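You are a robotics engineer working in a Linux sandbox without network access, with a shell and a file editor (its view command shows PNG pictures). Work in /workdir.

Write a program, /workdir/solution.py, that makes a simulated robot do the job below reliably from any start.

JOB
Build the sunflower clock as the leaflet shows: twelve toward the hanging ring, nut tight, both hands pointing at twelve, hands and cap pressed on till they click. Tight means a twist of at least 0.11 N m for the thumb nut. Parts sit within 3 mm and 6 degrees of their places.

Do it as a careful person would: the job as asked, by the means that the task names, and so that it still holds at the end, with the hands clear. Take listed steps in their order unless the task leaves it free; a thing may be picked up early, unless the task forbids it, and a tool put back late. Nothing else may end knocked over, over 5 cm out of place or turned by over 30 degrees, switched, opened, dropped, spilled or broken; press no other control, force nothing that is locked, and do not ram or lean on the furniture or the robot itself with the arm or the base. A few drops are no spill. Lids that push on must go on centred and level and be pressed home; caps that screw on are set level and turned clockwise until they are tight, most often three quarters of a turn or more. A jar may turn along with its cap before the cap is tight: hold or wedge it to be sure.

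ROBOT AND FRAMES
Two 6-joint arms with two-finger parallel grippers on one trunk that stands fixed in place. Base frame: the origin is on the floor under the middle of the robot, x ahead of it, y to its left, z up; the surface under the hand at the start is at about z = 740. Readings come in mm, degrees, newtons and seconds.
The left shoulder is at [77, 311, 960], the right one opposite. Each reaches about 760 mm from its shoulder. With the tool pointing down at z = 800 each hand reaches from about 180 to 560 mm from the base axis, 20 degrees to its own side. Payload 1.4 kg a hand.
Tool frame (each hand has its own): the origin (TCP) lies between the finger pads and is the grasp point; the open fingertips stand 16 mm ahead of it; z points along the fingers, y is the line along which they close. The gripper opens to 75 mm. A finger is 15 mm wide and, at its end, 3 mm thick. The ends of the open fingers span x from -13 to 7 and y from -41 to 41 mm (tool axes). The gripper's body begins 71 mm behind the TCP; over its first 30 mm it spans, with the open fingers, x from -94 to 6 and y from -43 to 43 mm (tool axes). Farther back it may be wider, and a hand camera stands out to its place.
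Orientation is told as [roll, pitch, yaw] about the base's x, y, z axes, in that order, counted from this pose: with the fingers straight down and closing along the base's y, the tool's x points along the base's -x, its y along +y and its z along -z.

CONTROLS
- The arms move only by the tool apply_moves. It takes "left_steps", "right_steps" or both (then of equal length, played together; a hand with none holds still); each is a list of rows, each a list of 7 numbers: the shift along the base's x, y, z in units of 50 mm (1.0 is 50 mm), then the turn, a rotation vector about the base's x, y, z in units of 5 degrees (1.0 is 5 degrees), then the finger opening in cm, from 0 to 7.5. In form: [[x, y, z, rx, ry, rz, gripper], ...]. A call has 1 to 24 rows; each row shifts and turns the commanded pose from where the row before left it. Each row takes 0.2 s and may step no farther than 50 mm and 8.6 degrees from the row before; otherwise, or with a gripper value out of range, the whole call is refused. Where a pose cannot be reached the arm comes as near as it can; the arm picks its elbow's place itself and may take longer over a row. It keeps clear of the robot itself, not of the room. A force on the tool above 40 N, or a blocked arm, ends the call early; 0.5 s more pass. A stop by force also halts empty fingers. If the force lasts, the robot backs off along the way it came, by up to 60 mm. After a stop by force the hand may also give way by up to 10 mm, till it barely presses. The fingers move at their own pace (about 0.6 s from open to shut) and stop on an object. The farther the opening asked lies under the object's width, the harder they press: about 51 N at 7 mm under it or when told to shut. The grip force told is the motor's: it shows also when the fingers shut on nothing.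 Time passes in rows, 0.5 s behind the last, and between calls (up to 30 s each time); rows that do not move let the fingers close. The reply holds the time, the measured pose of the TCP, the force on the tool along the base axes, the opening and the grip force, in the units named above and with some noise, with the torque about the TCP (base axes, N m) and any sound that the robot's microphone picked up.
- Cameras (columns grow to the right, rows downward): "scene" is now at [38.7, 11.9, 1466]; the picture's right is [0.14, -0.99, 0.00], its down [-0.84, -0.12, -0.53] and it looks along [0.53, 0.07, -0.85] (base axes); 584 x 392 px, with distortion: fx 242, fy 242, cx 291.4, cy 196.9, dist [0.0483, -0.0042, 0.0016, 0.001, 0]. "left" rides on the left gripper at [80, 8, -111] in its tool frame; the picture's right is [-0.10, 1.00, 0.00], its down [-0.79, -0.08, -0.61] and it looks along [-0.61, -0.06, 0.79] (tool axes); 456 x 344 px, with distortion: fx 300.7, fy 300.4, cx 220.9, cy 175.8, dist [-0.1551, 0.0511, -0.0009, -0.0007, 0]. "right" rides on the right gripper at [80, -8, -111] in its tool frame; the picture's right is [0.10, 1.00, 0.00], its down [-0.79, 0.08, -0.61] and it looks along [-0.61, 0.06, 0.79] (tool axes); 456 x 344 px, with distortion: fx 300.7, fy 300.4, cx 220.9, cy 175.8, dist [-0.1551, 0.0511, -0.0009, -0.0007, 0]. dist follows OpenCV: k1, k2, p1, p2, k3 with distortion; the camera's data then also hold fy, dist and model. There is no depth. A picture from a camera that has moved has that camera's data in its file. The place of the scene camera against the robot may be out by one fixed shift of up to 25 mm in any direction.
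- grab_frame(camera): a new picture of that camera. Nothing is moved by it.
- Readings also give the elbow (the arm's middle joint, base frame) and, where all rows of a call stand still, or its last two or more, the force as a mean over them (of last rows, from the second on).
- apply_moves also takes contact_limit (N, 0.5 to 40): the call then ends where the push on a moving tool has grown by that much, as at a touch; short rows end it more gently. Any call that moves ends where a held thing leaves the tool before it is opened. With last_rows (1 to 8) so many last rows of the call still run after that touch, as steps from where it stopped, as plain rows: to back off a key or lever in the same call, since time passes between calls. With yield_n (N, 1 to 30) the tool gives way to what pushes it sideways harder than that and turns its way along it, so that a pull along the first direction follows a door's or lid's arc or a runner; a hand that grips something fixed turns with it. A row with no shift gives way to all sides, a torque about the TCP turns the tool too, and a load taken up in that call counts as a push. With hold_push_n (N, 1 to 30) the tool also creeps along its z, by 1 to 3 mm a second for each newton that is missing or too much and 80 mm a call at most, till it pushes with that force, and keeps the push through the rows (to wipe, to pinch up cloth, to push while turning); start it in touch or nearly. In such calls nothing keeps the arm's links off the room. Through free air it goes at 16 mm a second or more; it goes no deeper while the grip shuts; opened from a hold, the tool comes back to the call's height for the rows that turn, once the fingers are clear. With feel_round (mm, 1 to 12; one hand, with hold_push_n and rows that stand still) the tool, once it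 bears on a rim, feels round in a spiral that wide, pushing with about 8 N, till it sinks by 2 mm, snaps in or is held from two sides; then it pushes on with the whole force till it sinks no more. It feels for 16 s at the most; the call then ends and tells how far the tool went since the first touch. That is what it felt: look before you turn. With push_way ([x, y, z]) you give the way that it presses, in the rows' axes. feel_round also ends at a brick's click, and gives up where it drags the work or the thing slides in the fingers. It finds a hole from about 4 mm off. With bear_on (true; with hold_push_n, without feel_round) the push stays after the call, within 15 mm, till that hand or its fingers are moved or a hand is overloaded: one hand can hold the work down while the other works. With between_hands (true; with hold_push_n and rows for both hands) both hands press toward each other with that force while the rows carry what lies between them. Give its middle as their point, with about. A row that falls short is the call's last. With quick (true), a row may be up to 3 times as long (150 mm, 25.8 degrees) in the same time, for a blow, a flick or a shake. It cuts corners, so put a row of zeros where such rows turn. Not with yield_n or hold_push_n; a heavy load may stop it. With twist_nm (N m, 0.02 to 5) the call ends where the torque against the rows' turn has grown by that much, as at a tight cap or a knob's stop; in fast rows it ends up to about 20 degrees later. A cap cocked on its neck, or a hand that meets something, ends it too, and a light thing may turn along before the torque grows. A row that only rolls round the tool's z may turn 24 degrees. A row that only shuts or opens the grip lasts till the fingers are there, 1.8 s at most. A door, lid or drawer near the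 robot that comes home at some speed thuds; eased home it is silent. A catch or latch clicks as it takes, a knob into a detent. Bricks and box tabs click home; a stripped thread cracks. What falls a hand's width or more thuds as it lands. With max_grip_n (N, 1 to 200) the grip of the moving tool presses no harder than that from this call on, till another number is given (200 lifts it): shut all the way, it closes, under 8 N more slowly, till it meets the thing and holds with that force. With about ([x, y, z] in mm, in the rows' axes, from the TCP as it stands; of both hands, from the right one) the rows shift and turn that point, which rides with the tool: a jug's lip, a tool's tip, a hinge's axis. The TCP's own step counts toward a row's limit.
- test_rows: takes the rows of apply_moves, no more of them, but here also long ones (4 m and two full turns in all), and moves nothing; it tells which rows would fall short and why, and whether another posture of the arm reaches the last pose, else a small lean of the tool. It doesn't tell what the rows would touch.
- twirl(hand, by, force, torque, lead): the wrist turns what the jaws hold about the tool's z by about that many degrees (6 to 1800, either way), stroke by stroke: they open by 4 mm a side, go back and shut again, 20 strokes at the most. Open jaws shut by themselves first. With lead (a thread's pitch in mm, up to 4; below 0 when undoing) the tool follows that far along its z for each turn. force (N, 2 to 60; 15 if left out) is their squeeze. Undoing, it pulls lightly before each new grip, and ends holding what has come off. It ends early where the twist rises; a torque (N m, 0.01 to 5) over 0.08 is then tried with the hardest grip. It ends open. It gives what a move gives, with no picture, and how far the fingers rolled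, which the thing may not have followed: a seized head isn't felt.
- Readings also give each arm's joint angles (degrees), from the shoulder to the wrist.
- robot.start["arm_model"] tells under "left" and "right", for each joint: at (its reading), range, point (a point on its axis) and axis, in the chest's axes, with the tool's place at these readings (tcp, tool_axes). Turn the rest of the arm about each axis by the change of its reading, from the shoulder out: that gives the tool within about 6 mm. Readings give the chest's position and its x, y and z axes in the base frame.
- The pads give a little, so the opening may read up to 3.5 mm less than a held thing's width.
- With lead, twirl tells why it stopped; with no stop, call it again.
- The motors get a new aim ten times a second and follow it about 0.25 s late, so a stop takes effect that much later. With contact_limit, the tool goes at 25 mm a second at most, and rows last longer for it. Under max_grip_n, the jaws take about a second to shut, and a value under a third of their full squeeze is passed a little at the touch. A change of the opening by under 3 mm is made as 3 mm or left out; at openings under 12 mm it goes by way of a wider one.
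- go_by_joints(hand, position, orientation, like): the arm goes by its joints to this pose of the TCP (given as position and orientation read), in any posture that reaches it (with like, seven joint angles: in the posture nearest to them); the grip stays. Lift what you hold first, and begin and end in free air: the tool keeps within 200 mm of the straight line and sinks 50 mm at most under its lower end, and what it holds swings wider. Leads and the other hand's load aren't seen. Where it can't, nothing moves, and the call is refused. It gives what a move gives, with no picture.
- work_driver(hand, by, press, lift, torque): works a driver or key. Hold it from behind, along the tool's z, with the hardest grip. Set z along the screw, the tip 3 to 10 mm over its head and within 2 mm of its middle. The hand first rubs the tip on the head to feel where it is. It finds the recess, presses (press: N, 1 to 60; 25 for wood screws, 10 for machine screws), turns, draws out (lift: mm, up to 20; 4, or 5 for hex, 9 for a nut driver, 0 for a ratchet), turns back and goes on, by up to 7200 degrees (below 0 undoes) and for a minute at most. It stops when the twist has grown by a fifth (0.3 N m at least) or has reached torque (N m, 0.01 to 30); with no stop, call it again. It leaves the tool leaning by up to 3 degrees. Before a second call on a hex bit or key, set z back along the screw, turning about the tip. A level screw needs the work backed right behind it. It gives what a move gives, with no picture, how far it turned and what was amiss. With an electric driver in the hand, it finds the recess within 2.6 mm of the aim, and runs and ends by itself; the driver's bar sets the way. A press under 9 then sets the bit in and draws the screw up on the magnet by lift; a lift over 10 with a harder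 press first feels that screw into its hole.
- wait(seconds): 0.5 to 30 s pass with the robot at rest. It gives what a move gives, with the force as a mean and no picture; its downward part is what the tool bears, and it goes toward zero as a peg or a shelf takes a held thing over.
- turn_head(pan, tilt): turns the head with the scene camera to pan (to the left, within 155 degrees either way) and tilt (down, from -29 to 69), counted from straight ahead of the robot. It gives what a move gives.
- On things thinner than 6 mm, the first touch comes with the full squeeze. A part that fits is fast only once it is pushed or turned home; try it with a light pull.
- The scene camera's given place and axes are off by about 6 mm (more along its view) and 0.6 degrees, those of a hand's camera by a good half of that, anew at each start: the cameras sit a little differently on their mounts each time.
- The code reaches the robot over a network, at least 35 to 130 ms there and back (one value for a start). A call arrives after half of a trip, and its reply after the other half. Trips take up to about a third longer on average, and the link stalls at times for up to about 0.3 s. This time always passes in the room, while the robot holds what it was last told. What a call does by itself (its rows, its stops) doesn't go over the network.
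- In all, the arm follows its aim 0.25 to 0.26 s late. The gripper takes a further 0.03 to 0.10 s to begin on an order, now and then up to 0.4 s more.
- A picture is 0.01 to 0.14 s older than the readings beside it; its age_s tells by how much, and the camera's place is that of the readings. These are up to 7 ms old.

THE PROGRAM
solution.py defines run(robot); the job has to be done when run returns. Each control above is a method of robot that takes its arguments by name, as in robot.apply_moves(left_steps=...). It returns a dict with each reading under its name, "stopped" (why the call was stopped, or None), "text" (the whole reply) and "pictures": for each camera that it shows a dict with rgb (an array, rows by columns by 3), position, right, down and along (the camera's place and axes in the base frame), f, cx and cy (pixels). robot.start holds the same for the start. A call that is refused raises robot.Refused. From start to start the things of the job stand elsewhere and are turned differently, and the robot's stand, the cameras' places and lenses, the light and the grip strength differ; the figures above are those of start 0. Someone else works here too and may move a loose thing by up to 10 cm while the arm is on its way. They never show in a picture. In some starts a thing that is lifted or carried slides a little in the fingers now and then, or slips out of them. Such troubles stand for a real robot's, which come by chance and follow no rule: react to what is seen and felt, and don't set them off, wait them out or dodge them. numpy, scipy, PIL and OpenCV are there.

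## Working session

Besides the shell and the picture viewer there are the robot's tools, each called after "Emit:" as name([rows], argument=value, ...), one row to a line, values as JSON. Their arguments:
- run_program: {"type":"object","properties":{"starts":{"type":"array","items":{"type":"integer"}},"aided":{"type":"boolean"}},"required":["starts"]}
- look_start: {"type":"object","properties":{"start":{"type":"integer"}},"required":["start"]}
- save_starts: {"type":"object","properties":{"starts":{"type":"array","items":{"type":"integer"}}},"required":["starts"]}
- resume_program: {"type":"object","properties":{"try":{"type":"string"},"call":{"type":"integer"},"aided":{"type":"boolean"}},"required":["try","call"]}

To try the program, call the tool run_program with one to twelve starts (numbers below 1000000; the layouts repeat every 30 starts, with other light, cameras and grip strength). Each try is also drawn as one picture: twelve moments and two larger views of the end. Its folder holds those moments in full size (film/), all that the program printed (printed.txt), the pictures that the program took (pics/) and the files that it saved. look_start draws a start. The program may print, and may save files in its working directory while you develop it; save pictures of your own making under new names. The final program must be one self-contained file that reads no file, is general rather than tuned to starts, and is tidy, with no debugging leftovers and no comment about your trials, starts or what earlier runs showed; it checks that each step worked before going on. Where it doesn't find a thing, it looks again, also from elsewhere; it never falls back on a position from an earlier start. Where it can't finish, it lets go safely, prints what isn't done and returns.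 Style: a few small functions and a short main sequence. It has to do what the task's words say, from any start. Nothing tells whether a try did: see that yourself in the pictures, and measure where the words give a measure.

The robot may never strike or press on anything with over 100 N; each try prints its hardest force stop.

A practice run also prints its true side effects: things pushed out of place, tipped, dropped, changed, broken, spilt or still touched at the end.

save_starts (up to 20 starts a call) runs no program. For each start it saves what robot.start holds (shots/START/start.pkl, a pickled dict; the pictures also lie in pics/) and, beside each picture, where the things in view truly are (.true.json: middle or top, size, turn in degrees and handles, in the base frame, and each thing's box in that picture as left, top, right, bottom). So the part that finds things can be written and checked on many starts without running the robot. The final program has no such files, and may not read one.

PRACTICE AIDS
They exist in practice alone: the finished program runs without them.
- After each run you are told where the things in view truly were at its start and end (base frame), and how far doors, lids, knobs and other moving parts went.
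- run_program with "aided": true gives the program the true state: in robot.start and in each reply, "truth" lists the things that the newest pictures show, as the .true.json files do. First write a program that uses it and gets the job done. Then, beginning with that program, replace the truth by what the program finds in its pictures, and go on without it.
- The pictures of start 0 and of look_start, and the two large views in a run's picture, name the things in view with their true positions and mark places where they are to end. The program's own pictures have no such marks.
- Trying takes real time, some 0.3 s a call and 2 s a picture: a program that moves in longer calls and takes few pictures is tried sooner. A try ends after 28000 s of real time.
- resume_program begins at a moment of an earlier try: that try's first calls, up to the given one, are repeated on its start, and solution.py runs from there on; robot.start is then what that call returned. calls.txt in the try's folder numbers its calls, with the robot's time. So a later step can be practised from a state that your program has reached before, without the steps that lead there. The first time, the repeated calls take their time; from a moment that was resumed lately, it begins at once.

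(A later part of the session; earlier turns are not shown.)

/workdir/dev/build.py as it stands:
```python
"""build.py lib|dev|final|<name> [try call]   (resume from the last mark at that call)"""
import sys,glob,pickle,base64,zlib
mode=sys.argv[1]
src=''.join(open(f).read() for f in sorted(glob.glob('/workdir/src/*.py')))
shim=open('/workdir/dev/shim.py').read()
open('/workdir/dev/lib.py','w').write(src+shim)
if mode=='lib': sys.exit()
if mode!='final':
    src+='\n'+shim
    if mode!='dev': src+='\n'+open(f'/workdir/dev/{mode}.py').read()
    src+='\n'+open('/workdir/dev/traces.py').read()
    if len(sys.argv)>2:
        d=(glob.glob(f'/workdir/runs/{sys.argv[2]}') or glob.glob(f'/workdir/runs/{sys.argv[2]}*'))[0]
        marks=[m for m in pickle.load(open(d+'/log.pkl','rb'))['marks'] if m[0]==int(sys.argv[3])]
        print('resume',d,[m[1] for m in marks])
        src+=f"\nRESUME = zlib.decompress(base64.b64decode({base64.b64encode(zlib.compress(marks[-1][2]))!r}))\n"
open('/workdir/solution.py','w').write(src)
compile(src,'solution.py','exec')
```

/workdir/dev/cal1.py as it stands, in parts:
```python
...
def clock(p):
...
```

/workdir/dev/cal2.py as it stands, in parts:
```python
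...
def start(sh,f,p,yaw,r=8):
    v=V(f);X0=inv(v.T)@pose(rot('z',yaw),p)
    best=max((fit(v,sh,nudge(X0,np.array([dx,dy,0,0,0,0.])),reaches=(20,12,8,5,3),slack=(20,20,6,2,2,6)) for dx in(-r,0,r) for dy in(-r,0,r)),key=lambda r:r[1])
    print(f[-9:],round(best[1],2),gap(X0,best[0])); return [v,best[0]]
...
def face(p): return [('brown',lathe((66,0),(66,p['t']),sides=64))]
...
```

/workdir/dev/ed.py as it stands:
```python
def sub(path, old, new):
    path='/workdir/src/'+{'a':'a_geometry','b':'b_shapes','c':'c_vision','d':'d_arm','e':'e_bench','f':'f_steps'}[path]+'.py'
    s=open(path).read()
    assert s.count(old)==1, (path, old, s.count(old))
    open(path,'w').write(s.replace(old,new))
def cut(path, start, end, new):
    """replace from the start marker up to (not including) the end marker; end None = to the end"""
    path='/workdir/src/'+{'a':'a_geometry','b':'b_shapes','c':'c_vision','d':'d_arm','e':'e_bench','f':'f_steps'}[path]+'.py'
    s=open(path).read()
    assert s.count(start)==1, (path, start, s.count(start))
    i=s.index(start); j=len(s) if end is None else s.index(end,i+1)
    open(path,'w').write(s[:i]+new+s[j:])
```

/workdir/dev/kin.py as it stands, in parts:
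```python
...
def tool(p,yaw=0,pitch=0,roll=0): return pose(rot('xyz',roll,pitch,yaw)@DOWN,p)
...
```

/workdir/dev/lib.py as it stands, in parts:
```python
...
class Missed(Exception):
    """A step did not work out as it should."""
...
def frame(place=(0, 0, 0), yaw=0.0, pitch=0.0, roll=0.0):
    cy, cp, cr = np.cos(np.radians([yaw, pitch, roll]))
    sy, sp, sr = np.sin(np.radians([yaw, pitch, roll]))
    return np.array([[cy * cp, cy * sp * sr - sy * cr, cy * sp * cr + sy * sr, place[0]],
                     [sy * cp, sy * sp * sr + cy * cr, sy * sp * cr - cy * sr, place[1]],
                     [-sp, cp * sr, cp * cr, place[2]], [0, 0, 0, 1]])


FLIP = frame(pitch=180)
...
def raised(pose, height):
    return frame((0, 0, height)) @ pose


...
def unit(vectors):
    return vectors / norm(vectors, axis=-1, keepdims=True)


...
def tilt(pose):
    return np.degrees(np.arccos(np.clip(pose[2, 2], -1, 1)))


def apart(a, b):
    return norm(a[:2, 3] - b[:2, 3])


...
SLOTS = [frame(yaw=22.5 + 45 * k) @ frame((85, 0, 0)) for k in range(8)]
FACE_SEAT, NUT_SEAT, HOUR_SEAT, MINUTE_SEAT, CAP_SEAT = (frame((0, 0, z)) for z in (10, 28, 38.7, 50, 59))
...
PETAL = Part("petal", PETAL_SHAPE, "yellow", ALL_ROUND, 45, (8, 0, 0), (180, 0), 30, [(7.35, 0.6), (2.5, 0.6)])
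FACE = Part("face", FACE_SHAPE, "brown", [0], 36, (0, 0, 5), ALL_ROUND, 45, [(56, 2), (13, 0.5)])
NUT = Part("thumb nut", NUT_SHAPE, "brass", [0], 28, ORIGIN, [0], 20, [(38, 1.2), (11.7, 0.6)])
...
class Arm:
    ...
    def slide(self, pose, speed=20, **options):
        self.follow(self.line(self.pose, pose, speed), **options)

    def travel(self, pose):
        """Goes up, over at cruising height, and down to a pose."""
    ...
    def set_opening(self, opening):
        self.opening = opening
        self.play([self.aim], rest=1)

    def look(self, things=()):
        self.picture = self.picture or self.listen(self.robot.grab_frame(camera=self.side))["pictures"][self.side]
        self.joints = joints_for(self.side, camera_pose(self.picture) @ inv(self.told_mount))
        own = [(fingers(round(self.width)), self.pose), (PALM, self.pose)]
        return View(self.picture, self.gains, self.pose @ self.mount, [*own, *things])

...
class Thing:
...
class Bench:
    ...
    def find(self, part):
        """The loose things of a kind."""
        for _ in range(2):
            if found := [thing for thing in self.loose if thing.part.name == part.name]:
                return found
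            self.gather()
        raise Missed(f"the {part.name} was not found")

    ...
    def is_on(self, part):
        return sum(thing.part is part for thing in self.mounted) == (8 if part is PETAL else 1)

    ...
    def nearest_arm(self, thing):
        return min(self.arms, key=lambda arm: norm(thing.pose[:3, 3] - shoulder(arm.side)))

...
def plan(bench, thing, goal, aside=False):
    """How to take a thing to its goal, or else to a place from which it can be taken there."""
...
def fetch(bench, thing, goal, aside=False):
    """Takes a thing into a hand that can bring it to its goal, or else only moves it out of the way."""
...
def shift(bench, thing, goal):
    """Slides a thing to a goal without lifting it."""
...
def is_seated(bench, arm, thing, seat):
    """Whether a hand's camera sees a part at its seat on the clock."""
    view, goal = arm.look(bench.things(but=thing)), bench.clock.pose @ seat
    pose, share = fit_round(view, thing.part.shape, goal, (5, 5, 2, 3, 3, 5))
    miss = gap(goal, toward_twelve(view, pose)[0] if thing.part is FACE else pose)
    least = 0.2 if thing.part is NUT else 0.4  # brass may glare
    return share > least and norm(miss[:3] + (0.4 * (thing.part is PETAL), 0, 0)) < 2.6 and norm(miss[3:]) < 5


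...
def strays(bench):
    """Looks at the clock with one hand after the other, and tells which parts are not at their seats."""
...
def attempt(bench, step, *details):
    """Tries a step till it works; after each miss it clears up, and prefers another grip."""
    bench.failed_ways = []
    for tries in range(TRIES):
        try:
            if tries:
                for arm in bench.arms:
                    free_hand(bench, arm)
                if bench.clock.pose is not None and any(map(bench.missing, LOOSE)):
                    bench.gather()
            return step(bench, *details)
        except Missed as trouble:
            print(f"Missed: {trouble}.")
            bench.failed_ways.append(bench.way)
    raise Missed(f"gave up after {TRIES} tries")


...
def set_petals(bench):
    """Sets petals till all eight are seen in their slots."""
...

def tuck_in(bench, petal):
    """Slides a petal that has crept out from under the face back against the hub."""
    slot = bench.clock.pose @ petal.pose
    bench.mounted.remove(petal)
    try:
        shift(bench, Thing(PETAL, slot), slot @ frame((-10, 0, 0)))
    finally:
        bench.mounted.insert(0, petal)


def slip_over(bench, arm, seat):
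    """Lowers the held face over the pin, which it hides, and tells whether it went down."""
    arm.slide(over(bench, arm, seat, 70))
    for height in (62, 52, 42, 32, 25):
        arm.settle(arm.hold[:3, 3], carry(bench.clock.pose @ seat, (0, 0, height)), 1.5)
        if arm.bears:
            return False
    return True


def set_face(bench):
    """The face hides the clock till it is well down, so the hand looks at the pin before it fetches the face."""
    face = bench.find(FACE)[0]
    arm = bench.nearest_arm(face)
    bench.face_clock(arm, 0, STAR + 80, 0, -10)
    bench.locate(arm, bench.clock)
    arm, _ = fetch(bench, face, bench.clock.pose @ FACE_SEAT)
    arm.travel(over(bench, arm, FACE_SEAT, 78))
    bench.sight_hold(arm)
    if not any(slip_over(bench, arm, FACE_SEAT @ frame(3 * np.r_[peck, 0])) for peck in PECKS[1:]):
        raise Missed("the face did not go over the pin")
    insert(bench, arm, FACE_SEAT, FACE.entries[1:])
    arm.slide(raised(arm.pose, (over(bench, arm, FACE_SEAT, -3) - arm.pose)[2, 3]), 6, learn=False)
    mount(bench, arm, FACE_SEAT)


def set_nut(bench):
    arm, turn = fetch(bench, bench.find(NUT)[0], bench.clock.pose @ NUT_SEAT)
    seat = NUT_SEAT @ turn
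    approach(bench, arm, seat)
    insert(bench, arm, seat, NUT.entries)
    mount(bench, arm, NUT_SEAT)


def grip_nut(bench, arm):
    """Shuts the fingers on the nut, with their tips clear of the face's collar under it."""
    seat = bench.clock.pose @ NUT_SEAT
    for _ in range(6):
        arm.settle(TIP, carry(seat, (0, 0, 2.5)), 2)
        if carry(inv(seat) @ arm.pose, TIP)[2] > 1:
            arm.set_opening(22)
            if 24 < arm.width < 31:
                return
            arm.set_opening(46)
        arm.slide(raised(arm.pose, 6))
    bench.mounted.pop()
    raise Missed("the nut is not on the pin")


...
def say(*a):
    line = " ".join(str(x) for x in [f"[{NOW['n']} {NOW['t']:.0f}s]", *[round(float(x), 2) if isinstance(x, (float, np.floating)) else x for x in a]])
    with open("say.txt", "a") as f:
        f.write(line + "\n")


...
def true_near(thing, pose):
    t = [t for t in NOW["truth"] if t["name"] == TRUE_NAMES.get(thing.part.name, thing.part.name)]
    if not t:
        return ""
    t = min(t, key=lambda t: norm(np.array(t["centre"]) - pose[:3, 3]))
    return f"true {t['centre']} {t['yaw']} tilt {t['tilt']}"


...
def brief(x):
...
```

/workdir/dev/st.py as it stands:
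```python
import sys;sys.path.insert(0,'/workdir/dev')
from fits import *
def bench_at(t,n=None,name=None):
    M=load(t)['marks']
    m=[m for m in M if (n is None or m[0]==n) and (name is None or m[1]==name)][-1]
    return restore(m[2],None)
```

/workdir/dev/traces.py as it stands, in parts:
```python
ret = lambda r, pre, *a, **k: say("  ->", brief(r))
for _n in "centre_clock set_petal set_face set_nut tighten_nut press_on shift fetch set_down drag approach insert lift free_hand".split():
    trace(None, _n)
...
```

```bash
cd /workdir/dev; python3 - <<'EOF'
from ed import *
cut('f','def tuck_in','def slip_over','')
sub('f','''def grip_nut(''','''def tuck_in_petals(bench):
    """Slides petals that have crept out from under the face back against the hub, before the nut clamps them."""
    for _ in range(3):
        petals = [thing for thing in strays(bench) if thing.part is PETAL]
        if not petals:
            return
        slot = bench.clock.pose @ petals[0].pose
        bench.mounted.remove(petals[0])
        try:
            shift(bench, Thing(PETAL, slot), slot @ frame((-10, 0, 0)))
        finally:
            bench.mounted.insert(0, petals[0])


def grip_nut(''')
sub('f','''        set_nut(bench)
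''','''        set_nut(bench)
        tuck_in_petals(bench)
''')
sub('f','(0.4 * (thing.part is PETAL), 0, 0)','(0.7 * (thing.part is PETAL), 0, 0)')
sub('f','''    face = bench.find(FACE)[0]
    arm = bench.nearest_arm(face)
''','''    face = bench.find(FACE)[0]
    if bench.failed_ways:  # a face that fell may have knocked petals out
        if apart(face.pose, bench.clock.pose) < 200:
            fetch(bench, face, bench.clock.pose @ FACE_SEAT, aside=True)
        set_petals(bench)
    arm = bench.nearest_arm(face)
''')
sub('f','''    bench.failed_ways = []
    for tries''','''    earlier = len(bench.failed_ways)
    for tries''')
sub('f','''            return step(bench, *details)
''','''            result = step(bench, *details)
            del bench.failed_ways[earlier:]
            return result
''')
EOF
cat > e16.py <<'EOF'

# practice only: seat two petals too far out, and let the face fall on the clock
_over, _insert, _seated, _mount = over, insert, is_seated, mount
FAULT = {}


def faults(bench):
    if not FAULT:
        rng = FAULT["rng"] = np.random.default_rng(int(bench.robot.start["pictures"]["scene"]["rgb"].sum()))
        FAULT.update(slots=[int(rng.choice([7, 0])), int(rng.integers(1, 7))], face=rng.random() < 0.7)
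        say("FAULTS", FAULT)
    return FAULT


def outward(bench, seat):
    wrong = not bench.is_on(NUT) and any(seat is SLOTS[k] for k in faults(bench)["slots"])
    return seat @ frame((3.5, 0, 0)) if wrong else seat


def insert(bench, arm, seat, *a):
    return _insert(bench, arm, outward(bench, seat), *a)


def is_seated(bench, arm, thing, seat):
    return _seated(bench, arm, thing, outward(bench, seat)) or _seated(bench, arm, thing, seat)


def over(bench, arm, seat, height):
    pose = _over(bench, arm, seat, height)
    if arm.held.part is FACE and faults(bench)["face"]:
        FAULT["face"] = False
        way = (arm.pose - pose)[:3, 3] * (1, 1, 0)
        back = FAULT["rng"].choice([20, 45, 70, 110, 140])
        arm.travel(frame(unit(way) * back + (0, 0, 15)) @ pose)
        arm.set_opening(75)
        arm.slide(raised(arm.pose, 20))
        arm.set_opening(0)
        arm.look()
        say("DROPPED face", back, true_near(arm.held, arm.pose @ arm.hold))
        raise Missed("it fell")
    return pose
EOF
sed -i 's/set_nut tighten_nut/set_nut tuck_in_petals tighten_nut/' traces.py
python3 build.py lib; cat > t1.py <<'EOF'
from st import *
import glob,os
for d in sorted(glob.glob('../runs/039*')):
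    t=os.path.basename(d)
    b=bench_at(t,None,'tighten_nut');o=[]
    for k in range(8):
        petal=next(t for t in b.mounted if t.pose is SLOTS[k])
        slot=b.clock.pose@petal.pose;b.mounted.remove(petal)
        try:
            p=plan(b,Thing(PETAL,slot@frame((3,0,0))),slot@frame((-10,0,0)));o.append(p.kind[0]+p.arm.side[0].upper()+'%.0f'%tilt(p.tool@FLIP))
        except Missed: o.append('MISS')
        b.mounted.append(petal)
    b=bench_at(t,None,'set_face');f=b.find(FACE)[0];f.pose=b.clock.pose@frame((-30,-50,10))
    try: p=plan(b,f,b.clock.pose@FACE_SEAT,True);o.append(brief(p))
    except Missed: o.append('MISS')
    print(t[-3:],*o)
EOF
timeout 500 python3 t1.py
```

```text
102 sL16 sL10 sL10 sL10 sR10 sR10 sR10 sL24 move L tool[411.7   3.3 805.1 -29.6] lean 10 to[ 280.  -120.4  740.   -30. ]
103 sL16 sL10 sL10 sL10 sR10 sR10 sL24 sL24 move L tool[418.5   2.4 805.  -28. ] lean 10 to[ 295.  -123.6  740.   -30. ]
106 sL16 sL11 sL11 sL10 sR10 sR9 sR9 sL24 move L tool[417.8   0.6 804.6 -44.4] lean 10 to[265.  -84.4 740.  -30. ]
107 sL16 sL10 sL10 sL10 sR10 sR10 sR10 sL24 move R tool[415.   -2.  804.4  46.5] lean 10 to[ 295.  -132.6  740.     0. ]
111 sL16 sL10 sL10 sL10 sR10 sR10 sR10 sL24 move R tool[422.7  -2.3 804.7  47.4] lean 10 to[ 295.  -120.6  740.     0. ]
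115 sL24 sL10 sL10 sL10 sR10 sR10 sR10 sL24 move L tool[416.4  -2.6 805.  -43.7] lean 10 to[265.  -85.2 740.  -30. ]
118 sL10 sL10 sL10 sL10 sR10 sR10 sR10 sL24 move L tool[393.3  -7.6 805.  -42.3] lean 10 to[ 280.  -130.4  740.   -30. ]
119 sL10 sL10 sR10 sR10 sR10 sL24 sL16 sL10 move L tool[498.2  22.9 805.4 -27.8] lean 16 to[535.  257.4 749.  120. ]
t91 sL16 sL10 sL10 sL10 sR10 sR10 sR10 sL24 move L tool[418.5   1.4 804.7 -28.2] lean 10 to[ 280.  -102.9  740.   -30. ]
t94 sL16 sL10 sL10 sL10 sR10 sR10 sR10 sL24 move L tool[415.4  -2.6 804.6 -43.9] lean 10 to[265.  -86.7 740.  -30. ]
t95 sL16 sL10 sL10 sL10 sR10 sR10 sR10 sL24 move L tool[418.8   1.3 804.9 -28.7] lean 10 to[ 295.  -118.5  740.   -30. ]
t98 sL16 sL10 sL10 sL10 sR10 sR10 sR10 sL24 move R tool[417.8  -3.4 804.7  45.9] lean 10 to[ 295.  -116.3  740.     0. ]
```

```bash
cd /workdir/dev; python3 build.py e16
```

```text
(no output)
```

Emit:
run_program(starts=[152,153,155,156,157,158,159,164], aided=true)

```text
start 152: the program ran to its end; ended at 2021 s after 1507 calls; force stops 0; side effects: none; picture: runs/046_start152/film.png
truly, at the start (base frame, mm): clock back middle [559.0, 107.0, 794.0], turned -91.0 degrees; wooden petal middle [367.0, 426.0, 752.0], turned -49.0 degrees; wooden petal middle [505.0, 332.0, 754.0], turned 89.0 degrees; wooden petal middle [597.0, 336.0, 754.0], turned -72.0 degrees; wooden petal middle [733.0, 398.0, 751.0], turned -93.0 degrees; wooden petal middle [334.0, -51.0, 745.0], turned 99.0 degrees; wooden petal middle [460.0, -321.0, 751.0], turned 4.0 degrees; wooden petal middle [588.0, 501.0, 754.0], turned -88.0 degrees; wooden petal middle [657.0, 455.0, 754.0], turned 89.0 degrees; seed face middle [689.0, -211.0, 758.0], turned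 -176.0 degrees; thumb nut middle [492.0, 444.0, 753.0], turned 19.0 degrees; hour hand middle [447.0, -226.0, 753.0], turned -91.0 degrees; minute hand middle [567.0, -253.0, 753.0], turned -91.0 degrees; end cap middle [419.0, 317.0, 755.0], turned 58.0 degrees; coffee bean beaker middle [340.0, -650.0, 920.0], turned 90.0 degrees; sponge middle [485.0, -555.0, 896.0]
truly, at the end (base frame, mm): clock back middle [443.0, 56.0, 794.0], turned -89.0 degrees; wooden petal middle [509.0, 26.0, 778.0], turned -22.0 degrees; wooden petal middle [508.0, 91.0, 778.0], turned 24.0 degrees; wooden petal middle [462.0, 134.0, 778.0], turned 69.0 degrees; wooden petal middle [354.0, 21.0, 778.0], turned -155.0 degrees; wooden petal middle [464.0, -22.0, 778.0], turned -67.0 degrees; wooden petal middle [400.0, -23.0, 778.0], turned -111.0 degrees; wooden petal middle [398.0, 134.0, 778.0], turned 113.0 degrees; wooden petal middle [353.0, 86.0, 778.0], turned 159.0 degrees; seed face middle [431.0, 56.0, 792.0], turned -89.0 degrees; thumb nut middle [431.0, 56.0, 805.0], turned -54.0 degrees; hour hand middle [447.0, 56.0, 817.0], turned -89.0 degrees; minute hand middle [457.0, 57.0, 828.0], turned -89.0 degrees; end cap middle [431.0, 56.0, 839.0], turned 32.0 degrees; coffee bean beaker middle [340.0, -650.0, 920.0], turned 90.0 degrees; sponge middle [485.0, -555.0, 896.0]
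Missed: the fingers did not get down beside the face.
Missed: it fell.
Missed: the right arm was stopped (stopped in row 4 (right hand): the held thing left the tool; the commanded pose is now the measured one).
Missed: the right arm was stopped (stopped in row 8 (right hand): the held thing left the tool; the commanded pose is now the measured one).
Missed: the petal is not where it was.
Missed: the left arm was stopped (stopped in row 5 (left hand): the held thing left the tool; the commanded pose is now the measured one).
The clock is built.
calls 1507 sim 2020.5 real 3197 cpu 129

start 153: the program ran to its end; ended at 1350 s after 1145 calls; force stops 0; side effects: none; picture: runs/046_start153/film.png
truly, at the start (base frame, mm): clock back middle [567.0, 105.0, 794.0], turned -90.0 degrees; wooden petal middle [293.0, 266.0, 745.0], turned -101.0 degrees; wooden petal middle [446.0, 322.0, 754.0], turned 146.0 degrees; wooden petal middle [585.0, 329.0, 754.0], turned 90.0 degrees; wooden petal middle [687.0, 330.0, 754.0], turned 99.0 degrees; wooden petal middle [232.0, -40.0, 745.0], turned 49.0 degrees; wooden petal middle [510.0, -119.0, 754.0], turned -90.0 degrees; wooden petal middle [531.0, 465.0, 754.0], turned 91.0 degrees; wooden petal middle [678.0, 507.0, 754.0], turned 39.0 degrees; seed face middle [627.0, -144.0, 758.0], turned -2.0 degrees; thumb nut middle [477.0, 511.0, 753.0], turned 90.0 degrees; hour hand middle [461.0, -230.0, 753.0], turned -90.0 degrees; end cap middle [349.0, 417.0, 746.0], turned 106.0 degrees; sunflower clock parts board middle [555.0, 105.0, 744.0], turned -90.0 degrees
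truly, at the end (base frame, mm): clock back middle [463.0, 52.0, 794.0], turned -87.0 degrees; wooden petal middle [533.0, 22.0, 778.0], turned -20.0 degrees; wooden petal middle [526.0, 88.0, 778.0], turned 26.0 degrees; wooden petal middle [415.0, 127.0, 778.0], turned 115.0 degrees; wooden petal middle [372.0, 79.0, 778.0], turned 161.0 degrees; wooden petal middle [488.0, -24.0, 778.0], turned -64.0 degrees; wooden petal middle [423.0, -28.0, 778.0], turned -110.0 degrees; wooden petal middle [479.0, 131.0, 778.0], turned 70.0 degrees; wooden petal middle [375.0, 15.0, 778.0], turned -154.0 degrees; seed face middle [451.0, 52.0, 792.0], turned -86.0 degrees; thumb nut middle [451.0, 51.0, 805.0], turned -22.0 degrees; hour hand middle [467.0, 52.0, 817.0], turned -86.0 degrees; minute hand middle [477.0, 52.0, 828.0], turned -87.0 degrees; end cap middle [451.0, 51.0, 839.0], turned 68.0 degrees; coffee bean beaker middle [340.0, -650.0, 920.0], turned 90.0 degrees; sponge middle [485.0, -555.0, 896.0]
The clock is built.
calls 1145 sim 1350.1 real 2336 cpu 80

start 155: the program ran to its end; ended at 1659 s after 1354 calls; force stops 0; side effects: none; picture: runs/046_start155/film.png
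truly, at the start (base frame, mm): clock back middle [567.0, 105.0, 794.0], turned -90.0 degrees; wooden petal middle [404.0, 299.0, 754.0], turned 37.0 degrees; wooden petal middle [505.0, 343.0, 754.0], turned -103.0 degrees; wooden petal middle [585.0, 329.0, 754.0], turned 90.0 degrees; wooden petal middle [660.0, 329.0, 754.0], turned 90.0 degrees; wooden petal middle [475.0, -129.0, 754.0], turned 163.0 degrees; wooden petal middle [320.0, -16.0, 745.0], turned 49.0 degrees; wooden petal middle [551.0, 536.0, 752.0], turned -152.0 degrees; wooden petal middle [668.0, 482.0, 754.0], turned -120.0 degrees; seed face middle [630.0, -135.0, 758.0], turned -90.0 degrees; thumb nut middle [505.0, 435.0, 753.0], turned -90.0 degrees; hour hand middle [461.0, -230.0, 753.0], turned -90.0 degrees; end cap middle [403.0, 475.0, 755.0], turned -106.0 degrees; sunflower clock parts board middle [555.0, 105.0, 744.0], turned -90.0 degrees
truly, at the end (base frame, mm): clock back middle [456.0, 48.0, 794.0], turned -88.0 degrees; wooden petal middle [522.0, 19.0, 778.0], turned -20.0 degrees; wooden petal middle [521.0, 83.0, 778.0], turned 25.0 degrees; wooden petal middle [473.0, 126.0, 778.0], turned 70.0 degrees; wooden petal middle [365.0, 77.0, 778.0], turned 160.0 degrees; wooden petal middle [415.0, -31.0, 778.0], turned -111.0 degrees; wooden petal middle [479.0, -29.0, 778.0], turned -66.0 degrees; wooden petal middle [408.0, 125.0, 778.0], turned 115.0 degrees; wooden petal middle [368.0, 12.0, 778.0], turned -155.0 degrees; seed face middle [444.0, 48.0, 792.0], turned -87.0 degrees; thumb nut middle [444.0, 48.0, 805.0], turned -168.0 degrees; hour hand middle [460.0, 48.0, 817.0], turned -88.0 degrees; minute hand middle [470.0, 49.0, 828.0], turned -88.0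 degrees; end cap middle [444.0, 48.0, 839.0], turned -163.0 degrees; coffee bean beaker middle [340.0, -650.0, 920.0], turned 90.0 degrees; sponge middle [485.0, -555.0, 896.0]
Missed: it fell.
The clock is built.
calls 1354 sim 1658.9 real 2863 cpu 98

start 156: the program ran to its end; ended at 1069 s after 803 calls; force stops 0; side effects: none; picture: runs/046_start156/film.png
truly, at the start (base frame, mm): clock back middle [567.0, 5.0, 794.0], turned -90.0 degrees; wooden petal middle [365.0, 227.0, 750.0], turned -102.0 degrees; wooden petal middle [429.0, 394.0, 754.0], turned -179.0 degrees; wooden petal middle [585.0, 229.0, 754.0], turned 90.0 degrees; wooden petal middle [712.0, 305.0, 754.0], turned -162.0 degrees; wooden petal middle [354.0, -154.0, 750.0], turned -34.0 degrees; wooden petal middle [510.0, -219.0, 754.0], turned -90.0 degrees; wooden petal middle [589.0, 330.0, 754.0], turned -171.0 degrees; wooden petal middle [674.0, 436.0, 752.0], turned -61.0 degrees; seed face middle [630.0, -235.0, 758.0], turned -90.0 degrees; thumb nut middle [505.0, 335.0, 753.0], turned -90.0 degrees; hour hand middle [461.0, -330.0, 753.0], turned -90.0 degrees; end cap middle [269.0, 184.0, 746.0], turned 35.0 degrees; sunflower clock parts board middle [555.0, 5.0, 744.0], turned -90.0 degrees
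truly, at the end (base frame, mm): clock back middle [456.0, 50.0, 794.0], turned -90.0 degrees; wooden petal middle [523.0, 17.0, 778.0], turned -23.0 degrees; wooden petal middle [525.0, 84.0, 778.0], turned 23.0 degrees; wooden petal middle [411.0, 129.0, 778.0], turned 112.0 degrees; wooden petal middle [827.0, 318.0, 745.0], turned 150.0 degrees; wooden petal middle [477.0, -32.0, 778.0], turned -68.0 degrees; wooden petal middle [411.0, -29.0, 778.0], turned -113.0 degrees; wooden petal middle [476.0, 129.0, 778.0], turned 68.0 degrees; wooden petal middle [366.0, 82.0, 778.0], turned 158.0 degrees; seed face middle [630.0, -235.0, 758.0], turned -90.0 degrees; thumb nut middle [505.0, 335.0, 753.0], turned -90.0 degrees; hour hand middle [460.0, -330.0, 753.0], turned -90.0 degrees; minute hand middle [581.0, -355.0, 753.0], turned -90.0 degrees; end cap middle [251.0, 160.0, 746.0], turned 7.0 degrees; sponge middle [485.0, -655.0, 896.0]; coffee bean beaker middle [340.0, -750.0, 920.0], turned 90.0 degrees
Missed: the petal is not where it was.
Missed: the petal was not caught.
Missed: the petal is out of reach.
Missed: the petal is out of reach.
Missed: the petal is out of reach.
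Missed: the petal is out of reach.
Missed: the petal is out of reach.
Missed: the petal is out of reach.
Missed: the petal is out of reach.
Not done: gave up after 8 tries. On the clock: ['petal', 'petal', 'petal', 'petal', 'petal', 'petal', 'petal'].
calls 803 sim 1068.7 real 1444 cpu 123

start 157: the program ran to its end; ended at 1500 s after 1215 calls; force stops 0; side effects: none; picture: runs/046_start157/film.png
truly, at the start (base frame, mm): clock back middle [567.0, 105.0, 794.0], turned -90.0 degrees; wooden petal middle [368.0, 286.0, 750.0], turned 102.0 degrees; wooden petal middle [372.0, 478.0, 752.0], turned -173.0 degrees; wooden petal middle [585.0, 329.0, 754.0], turned 90.0 degrees; wooden petal middle [667.0, 342.0, 754.0], turned 64.0 degrees; wooden petal middle [356.0, 1.0, 751.0], turned -167.0 degrees; wooden petal middle [510.0, -119.0, 754.0], turned -90.0 degrees; wooden petal middle [538.0, 486.0, 754.0], turned 179.0 degrees; wooden petal middle [705.0, 488.0, 754.0], turned -114.0 degrees; seed face middle [630.0, -135.0, 758.0], turned -90.0 degrees; thumb nut middle [505.0, 435.0, 753.0], turned -90.0 degrees; hour hand middle [461.0, -230.0, 753.0], turned -90.0 degrees; end cap middle [297.0, 337.0, 746.0], turned 97.0 degrees; sunflower clock parts board middle [555.0, 105.0, 744.0], turned -90.0 degrees
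truly, at the end (base frame, mm): clock back middle [455.0, 46.0, 794.0], turned -87.0 degrees; wooden petal middle [527.0, 16.0, 778.0], turned -20.0 degrees; wooden petal middle [520.0, 83.0, 778.0], turned 26.0 degrees; wooden petal middle [405.0, 126.0, 778.0], turned 115.0 degrees; wooden petal middle [363.0, 74.0, 778.0], turned 161.0 degrees; wooden petal middle [479.0, -31.0, 778.0], turned -65.0 degrees; wooden petal middle [413.0, -33.0, 778.0], turned -110.0 degrees; wooden petal middle [471.0, 126.0, 778.0], turned 72.0 degrees; wooden petal middle [366.0, 9.0, 778.0], turned -155.0 degrees; seed face middle [442.0, 46.0, 792.0], turned -87.0 degrees; thumb nut middle [443.0, 46.0, 805.0], turned -160.0 degrees; hour hand middle [458.0, 46.0, 817.0], turned -88.0 degrees; minute hand middle [468.0, 47.0, 828.0], turned -87.0 degrees; end cap middle [443.0, 46.0, 839.0], turned 24.0 degrees; coffee bean beaker middle [340.0, -650.0, 920.0], turned 90.0 degrees; sponge middle [485.0, -555.0, 896.0]
Missed: it fell.
Missed: the petal is out of reach.
Not done: not seen in place: petal, petal. On the clock: ['petal', 'petal', 'petal', 'petal', 'petal', 'petal', 'petal', 'petal', 'face', 'thumb nut', 'hour hand', 'minute hand', 'cap'].
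calls 1215 sim 1500.2 real 2533 cpu 93

start 158: the program ran to its end; ended at 1755 s after 1402 calls; force stops 0; side effects: none; picture: runs/046_start158/film.png
truly, at the start (base frame, mm): clock back middle [567.0, 105.0, 794.0], turned -90.0 degrees; wooden petal middle [432.0, 384.0, 754.0], turned -85.0 degrees; wooden petal middle [311.0, 333.0, 745.0], turned -123.0 degrees; wooden petal middle [585.0, 329.0, 754.0], turned 90.0 degrees; wooden petal middle [713.0, 365.0, 754.0], turned -13.0 degrees; wooden petal middle [487.0, -131.0, 754.0], turned -163.0 degrees; wooden petal middle [319.0, -30.0, 745.0], turned 37.0 degrees; wooden petal middle [574.0, 449.0, 754.0], turned -102.0 degrees; wooden petal middle [691.0, 475.0, 754.0], turned -9.0 degrees; seed face middle [630.0, -135.0, 758.0], turned -90.0 degrees; thumb nut middle [487.0, 482.0, 753.0], turned -118.0 degrees; hour hand middle [461.0, -230.0, 753.0], turned -90.0 degrees; end cap middle [302.0, 417.0, 746.0], turned 165.0 degrees; sunflower clock parts board middle [555.0, 105.0, 744.0], turned -90.0 degrees
truly, at the end (base frame, mm): clock back middle [455.0, 48.0, 794.0], turned -89.0 degrees; wooden petal middle [519.0, 82.0, 778.0], turned 25.0 degrees; wooden petal middle [522.0, 18.0, 778.0], turned -20.0 degrees; wooden petal middle [474.0, 128.0, 778.0], turned 69.0 degrees; wooden petal middle [363.0, 79.0, 778.0], turned 158.0 degrees; wooden petal middle [411.0, -30.0, 778.0], turned -113.0 degrees; wooden petal middle [476.0, -29.0, 778.0], turned -66.0 degrees; wooden petal middle [410.0, 126.0, 778.0], turned 112.0 degrees; wooden petal middle [365.0, 14.0, 778.0], turned -156.0 degrees; seed face middle [442.0, 48.0, 792.0], turned -89.0 degrees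; thumb nut middle [443.0, 48.0, 805.0], turned 159.0 degrees; hour hand middle [458.0, 48.0, 817.0], turned -89.0 degrees; minute hand middle [468.0, 48.0, 828.0], turned -89.0 degrees; end cap middle [443.0, 48.0, 839.0], turned 91.0 degrees; coffee bean beaker middle [340.0, -650.0, 920.0], turned 90.0 degrees; sponge middle [485.0, -555.0, 896.0]
Missed: it fell.
The clock is built.
calls 1402 sim 1755.2 real 2866 cpu 105

start 159: the program ran to its end; ended at 1431 s after 1114 calls; force stops 0; side effects: none; picture: runs/046_start159/film.png
truly, at the start (base frame, mm): clock back middle [567.0, 105.0, 794.0], turned -90.0 degrees; wooden petal middle [420.0, 345.0, 754.0], turned 95.0 degrees; wooden petal middle [510.0, 329.0, 754.0], turned 90.0 degrees; wooden petal middle [585.0, 329.0, 754.0], turned 90.0 degrees; wooden petal middle [660.0, 329.0, 754.0], turned 90.0 degrees; wooden petal middle [353.0, 23.0, 750.0], turned 132.0 degrees; wooden petal middle [449.0, -129.0, 754.0], turned -130.0 degrees; wooden petal middle [578.0, 533.0, 753.0], turned -61.0 degrees; wooden petal middle [694.0, 476.0, 754.0], turned 153.0 degrees; seed face middle [630.0, -135.0, 758.0], turned -90.0 degrees; thumb nut middle [495.0, 459.0, 753.0], turned 72.0 degrees; hour hand middle [461.0, -230.0, 753.0], turned -90.0 degrees; end cap middle [318.0, 311.0, 746.0], turned 141.0 degrees; sunflower clock parts board middle [555.0, 105.0, 744.0], turned -90.0 degrees
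truly, at the end (base frame, mm): clock back middle [452.0, 49.0, 794.0], turned -88.0 degrees; wooden petal middle [520.0, 19.0, 778.0], turned -20.0 degrees; wooden petal middle [515.0, 85.0, 778.0], turned 26.0 degrees; wooden petal middle [469.0, 129.0, 778.0], turned 70.0 degrees; wooden petal middle [362.0, 78.0, 778.0], turned 159.0 degrees; wooden petal middle [475.0, -28.0, 778.0], turned -65.0 degrees; wooden petal middle [411.0, -31.0, 778.0], turned -110.0 degrees; wooden petal middle [404.0, 127.0, 778.0], turned 114.0 degrees; wooden petal middle [363.0, 13.0, 778.0], turned -155.0 degrees; seed face middle [440.0, 48.0, 792.0], turned -88.0 degrees; thumb nut middle [440.0, 49.0, 805.0], turned 14.0 degrees; hour hand middle [456.0, 49.0, 817.0], turned -88.0 degrees; minute hand middle [466.0, 50.0, 828.0], turned -88.0 degrees; end cap middle [440.0, 49.0, 839.0], turned 113.0 degrees; coffee bean beaker middle [340.0, -650.0, 920.0], turned 90.0 degrees; sponge middle [485.0, -555.0, 896.0]
The clock is built.
calls 1114 sim 1431.0 real 2403 cpu 86

start 164: the program ran to its end; ended at 1819 s after 1467 calls; force stops 0; side effects: none; picture: runs/046_start164/film.png
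truly, at the start (base frame, mm): clock back middle [558.0, 167.0, 794.0], turned -90.0 degrees; wooden petal middle [482.0, 413.0, 754.0], turned 80.0 degrees; wooden petal middle [304.0, 455.0, 745.0], turned -73.0 degrees; wooden petal middle [575.0, 391.0, 754.0], turned 90.0 degrees; wooden petal middle [711.0, 429.0, 754.0], turned 0.0 degrees; wooden petal middle [350.0, 30.0, 751.0], turned 144.0 degrees; wooden petal middle [501.0, -57.0, 754.0], turned -90.0 degrees; wooden petal middle [624.0, 568.0, 754.0], turned 87.0 degrees; wooden petal middle [715.0, 545.0, 754.0], turned 141.0 degrees; seed face middle [621.0, -73.0, 758.0], turned -90.0 degrees; thumb nut middle [488.0, 581.0, 753.0], turned 149.0 degrees; hour hand middle [451.0, -168.0, 753.0], turned -90.0 degrees; minute hand middle [571.0, -193.0, 753.0], turned -90.0 degrees; end cap middle [416.0, 547.0, 755.0], turned 160.0 degrees; coffee bean beaker middle [340.0, -600.0, 920.0], turned 90.0 degrees; sponge middle [485.0, -505.0, 896.0]
truly, at the end (base frame, mm): clock back middle [447.0, 47.0, 794.0], turned -88.0 degrees; wooden petal middle [511.0, 83.0, 778.0], turned 27.0 degrees; wooden petal middle [513.0, 18.0, 778.0], turned -21.0 degrees; wooden petal middle [463.0, 127.0, 778.0], turned 71.0 degrees; wooden petal middle [354.0, 77.0, 778.0], turned 160.0 degrees; wooden petal middle [404.0, -32.0, 778.0], turned -112.0 degrees; wooden petal middle [468.0, -29.0, 778.0], turned -67.0 degrees; wooden petal middle [400.0, 123.0, 778.0], turned 115.0 degrees; wooden petal middle [358.0, 12.0, 778.0], turned -156.0 degrees; seed face middle [434.0, 47.0, 792.0], turned -88.0 degrees; thumb nut middle [435.0, 47.0, 805.0], turned 37.0 degrees; hour hand middle [450.0, 47.0,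 817.0], turned -88.0 degrees; minute hand middle [460.0, 48.0, 828.0], turned -88.0 degrees; end cap middle [435.0, 47.0, 839.0], turned 101.0 degrees; coffee bean beaker middle [340.0, -600.0, 920.0], turned 90.0 degrees; sponge middle [485.0, -505.0, 896.0]
Missed: the petal does not sit right.
Missed: the petal is not where it was.
Missed: the left arm was stopped (stopped in row 4 (left hand): the held thing left the tool; the commanded pose is now the measured one).
Missed: it fell.
Missed: the petal is not where it was.
Missed: the petal is not where it was.
The clock is built.
calls 1467 sim 1818.8 real 3050 cpu 142
```

```bash
cd /workdir/runs; n=$(grep -n "MISSED" 046_start156/say.txt | head -1 | cut -d: -f1); grep -v "edge\|errors" 046_start156/say.txt | awk '/MISSED/{f++} {L[NR]=$0} f==1&&!s{s=NR} END{for(i=s-10;i<s+62;i++)print L[i]}' | cut -c1-230
```

```text
[59 87s]   -> set L tool[548.5   5.  800.5   1.1] lean 33 to[441.9  45.  773.    0. ]
[61 90s]   clock [555.9   4.  773.1   0.8] d [ 0.3 -1.   0.4 -0.1 -0.  -0.2] tilt 0.28 share 0.94 true [567.0, 5.0, 794.0] -90.0 tilt 0
[61 90s]   sight clock back[555.9   4.  773.1   0.8] 0.94
[67 96s]   picked at [-1.2  0.1 10.7] w 15.8 F [-3.7  1.9  2.7]
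[71 106s]    push 0 False z -0.71 lag [-0.  -0.1  0.   0.  -0.2 -0. ] F [ 0.9  0.4 -1.7]
[74 109s]   clock [442.4  46.6 773.6   0.5] d [-0.7  0.4  1.3  0.4  1.  -0.4] tilt 0.28 share 0.93 true [455.0, 50.0, 794.0] -90.0 tilt 0
[74 109s] fetch  petal[ 355.1 -155.   745.7  -32.7] [475.6 -31.6 774.  -67. ]
[79 120s]   located petal[ 351.8 -154.2  745.5  -33. ] tilt 5.36 true [354.0, -154.0, 750.0] -34.0 tilt 7
[79 120s]   -> set R tool[ 362.3 -162.   762.5  -32.2] lean 12 to[475.6 -31.6 774.  -67. ]
[79 120s] lift  petal[ 351.8 -154.2  745.5  -33. ] R [ 362.3 -162.   762.5  147.8]
[81 123s]   MISSED in sight the petal is not where it was
[81 123s] free_hand  L
[83 126s] free_hand  R
[85 129s] set_petal 
[85 129s] centre_clock 
[85 129s] fetch  petal[ 351.8 -154.2  745.5  -33. ] [475.6 -31.6 774.  -67. ]
[88 133s]   located petal[331.1 -98.5 738.1 -41.1] tilt 1.79 true [333.0, -98.0, 745.0] -41.0 tilt 0
[91 137s]   located petal[330.8 -96.5 738.7 -40.6] tilt 0.33 true [333.0, -98.0, 745.0] -41.0 tilt 0
[91 137s]   -> set R tool[ 336.9 -102.9  754.9  -40.8] lean 10 to[475.6 -31.6 774.  -67. ]
[91 137s] lift  petal[331.1 -98.5 738.1 -41.1] R [ 336.9 -102.9  754.9  139.2]
[93 139s]   sight petal[331.8 -99.9 739.  -40.7] 0.98
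[99 146s]   picked at [8.9 6.2 1. ] w 43.8 F [-3.8 -1.3 10. ]
[100 146s]   hold [11.4 -0.5 15.1] d [-0.5  5.8  0.1 -0.3  0.1  2.1] share 0.92 at [335.1 -94.6 738.8 -38.5] tilt 1.96 true [337.0, -93.0, 745.0] -39.0 tilt 0
[101 147s] approach  R [ 32.5 -78.5   0.  -67.5]
[104 152s]   hold [11.5 -0.4 14.9] d [-0.1  0.1  0.1  0.1  0.1 -0. ] share 0.94 at [477.8 -28.5 804.8 -66.9] tilt 1.91 true [477.0, -28.0, 811.0] -67.0 tilt 3
[104 152s]   clock [443.3  49.4 771.6   0.4] d [ 0.9  2.8 -1.9  0.1  0.1 -0.1] tilt 0.17 share 0.93 true [455.0, 50.0, 794.0] -90.0 tilt 0
[104 152s]   located clock back[443.4  49.5 772.1   0.4] tilt 0.11 true [455.0, 50.0, 794.0] -90.0 tilt 0
[105 154s] insert  R [ 32.5 -78.5   0.  -67.5] ((7.35 0.60) (2.50 0.60)) [-37.   0.   0.]
[105 154s] FAULTS {'rng': Generator(PCG64) at 0x7F6118324040, 'slots': [0, 6], 'face': True}
[112 158s]   lower -> True
[124 165s]   lower -> True
[124 165s] mount  R [ 32.5 -78.5   0.  -67.5]
[127 168s]   clock [441.3  51.1 774.2   0.7] d [-0.6 -0.3  2.2 -0.1 -0.2  0. ] tilt 0.19 share 0.92 true [455.0, 50.0, 794.0] -90.0 tilt 0
[127 168s]   seated True petal [ 3.7  0.1  0.1  0.5  0.4 -0.1] share 0.97 TRUE [3.8 0.  0. ] yaw -0 tilt 0
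[127 168s] set_petal 
[127 168s] centre_clock 
[127 168s] fetch  petal[ 510.9 -218.   748.   -88.9] [ 409.8  -27.8  774.5 -111.8]
[131 176s]   located petal[ 511.5 -221.8  748.3  -89.3] tilt 0.1 true [510.0, -219.0, 754.0] -90.0 tilt 0
[131 176s]   -> set R tool[ 511.6 -230.6  765.1   90.7] lean 10 to[ 409.8  -27.8  774.5 -111.8]
[131 176s] lift  petal[ 511.5 -221.8  748.3  -89.3] R [ 511.6 -230.6  765.1  -89.3]
[133 179s]   sight petal[ 511.4 -221.4  748.3  -89.2] 0.99
[139 185s]   picked at [ 7.2  3.4 -0.2] w 44.0 F [-4.7 -0.5  6.5]
[140 185s]   hold [-6.1  0.3 18. ] d [-1.2  3.1  0.1  0.3 -0.   1.7] share 0.99 at [ 515.3 -221.2  747.6  -87.5] tilt 0.5 true [514.0, -218.0, 754.0] -88.0 tilt 0
[141 187s] approach  R [ -32.5  -78.5    0.  -112.5]
[144 192s]   hold [-6.1  0.3 18. ] d [ 0.1 -0.  -0.1 -0.   0.1  0.1] share 0.92 at [ 409.4  -27.   802.1 -111.3] tilt 1.59 true [409.0, -25.0, 808.0] -112.0 tilt 1
[144 192s]   clock [443.   48.  772.6   0.6] d [ 1.6 -3.1 -1.6  0.2  0.1 -0.2] tilt 0.22 share 0.9 true [455.0, 50.0, 794.0] -90.0 tilt 0
[144 192s]   located clock back[443.   48.2 772.7   0.6] tilt 0.17 true [455.0, 50.0, 794.0] -90.0 tilt 0
[145 194s] insert  R [ -32.5  -78.5    0.  -112.5] ((7.35 0.60) (2.50 0.60)) [-37.   0.   0.]
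[156 200s]   lower -> True
[180 215s]   lower -> False
[180 215s] mount  R [ -32.5  -78.5    0.  -112.5]
[183 218s]   clock [444.1  48.5 774.4   0.7] d [ 0.9  0.6  2.2  0.  -0.2  0.1] tilt 0.34 share 0.88 true [455.0, 50.0, 794.0] -90.0 tilt 0
[183 218s]   seated True petal [ 0.8 -0.2  0.2  0.2  0.  -0.3] share 0.98 TRUE [ 0.6 -0.3  0. ] yaw -0 tilt 0
[183 218s] set_petal 
[183 218s] centre_clock 
[183 218s] fetch  petal[ 363.5  230.5  744.4 -102.4] [523.   16.9 773.9 -21.8]
[188 229s]   located petal[ 361.   225.4  743.8 -101.8] tilt 10.83 true [365.0, 227.0, 750.0] -102.0 tilt 12
[192 239s]   located petal[ 363.5  226.6  744.1 -101.6] tilt 11.06 true [365.0, 227.0, 750.0] -102.0 tilt 12
[192 239s]   -> move L tool[ 356.4  218.2  760.  -103.6] lean 13 to[445.  262.8 749.    0. ]
[192 239s] lift  petal[ 361.   225.4  743.8 -101.8] L [356.4 218.2 760.   76.4]
[194 242s]   sight petal[ 363.6  225.   742.9 -101.5] 1.0
[203 252s]   picked at [ 7.4  2.1 -1.4] w 44.0 F [-7.1  1.8 11.9]
[204 252s]   hold [10.7 -0.1 14.8] d [-1.5  2.1  0.1  0.1 -0.2 -0. ] share 0.99 at [ 364.8  225.5  741.9 -101.6] tilt 11.05 true [366.0, 227.0, 750.0] -102.0 tilt 12
[205 253s] set_down L [445.  262.8 749.    0. ]
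[214 269s]   located petal[446.3 261.7 746.6  -0.1] tilt 0.44 true [448.0, 262.0, 754.0] -1.0 tilt 0
[214 269s]   -> set L tool[449.7 261.7 763.7  -0.2] lean 24 to[523.   16.9 773.9 -21.8]
[214 269s] lift  petal[446.3 261.7 746.6  -0.1] L [449.7 261.7 763.7 179.8]
[216 272s]   sight petal[447.  261.9 747.2  -0.1] 0.98
[221 278s]   picked at [10.7  1.3 -0.5] w 44.0 F [-4.7  0.5 10.2]
[222 278s]   hold [12.  -0.4 13. ] d [ 0.3  1.   0.3 -0.1 -0.   0.3] share 0.96 at [447.  262.6 745.8   0.3] tilt 0.63 true [448.0, 263.0, 754.0] 0.0 tilt 0
[223 279s] approach  L [ 78.5 -32.5   0.  -22.5]
[226 284s]   hold [12.1 -0.4 13. ] d [ 0.  -0.1 -0.1  0.1 -0.1  0. ] share 0.93 at [523.5  11.6 806.1 -21.9] tilt 1.44 true [523.0, 14.0, 811.0] -23.0 tilt 2
```

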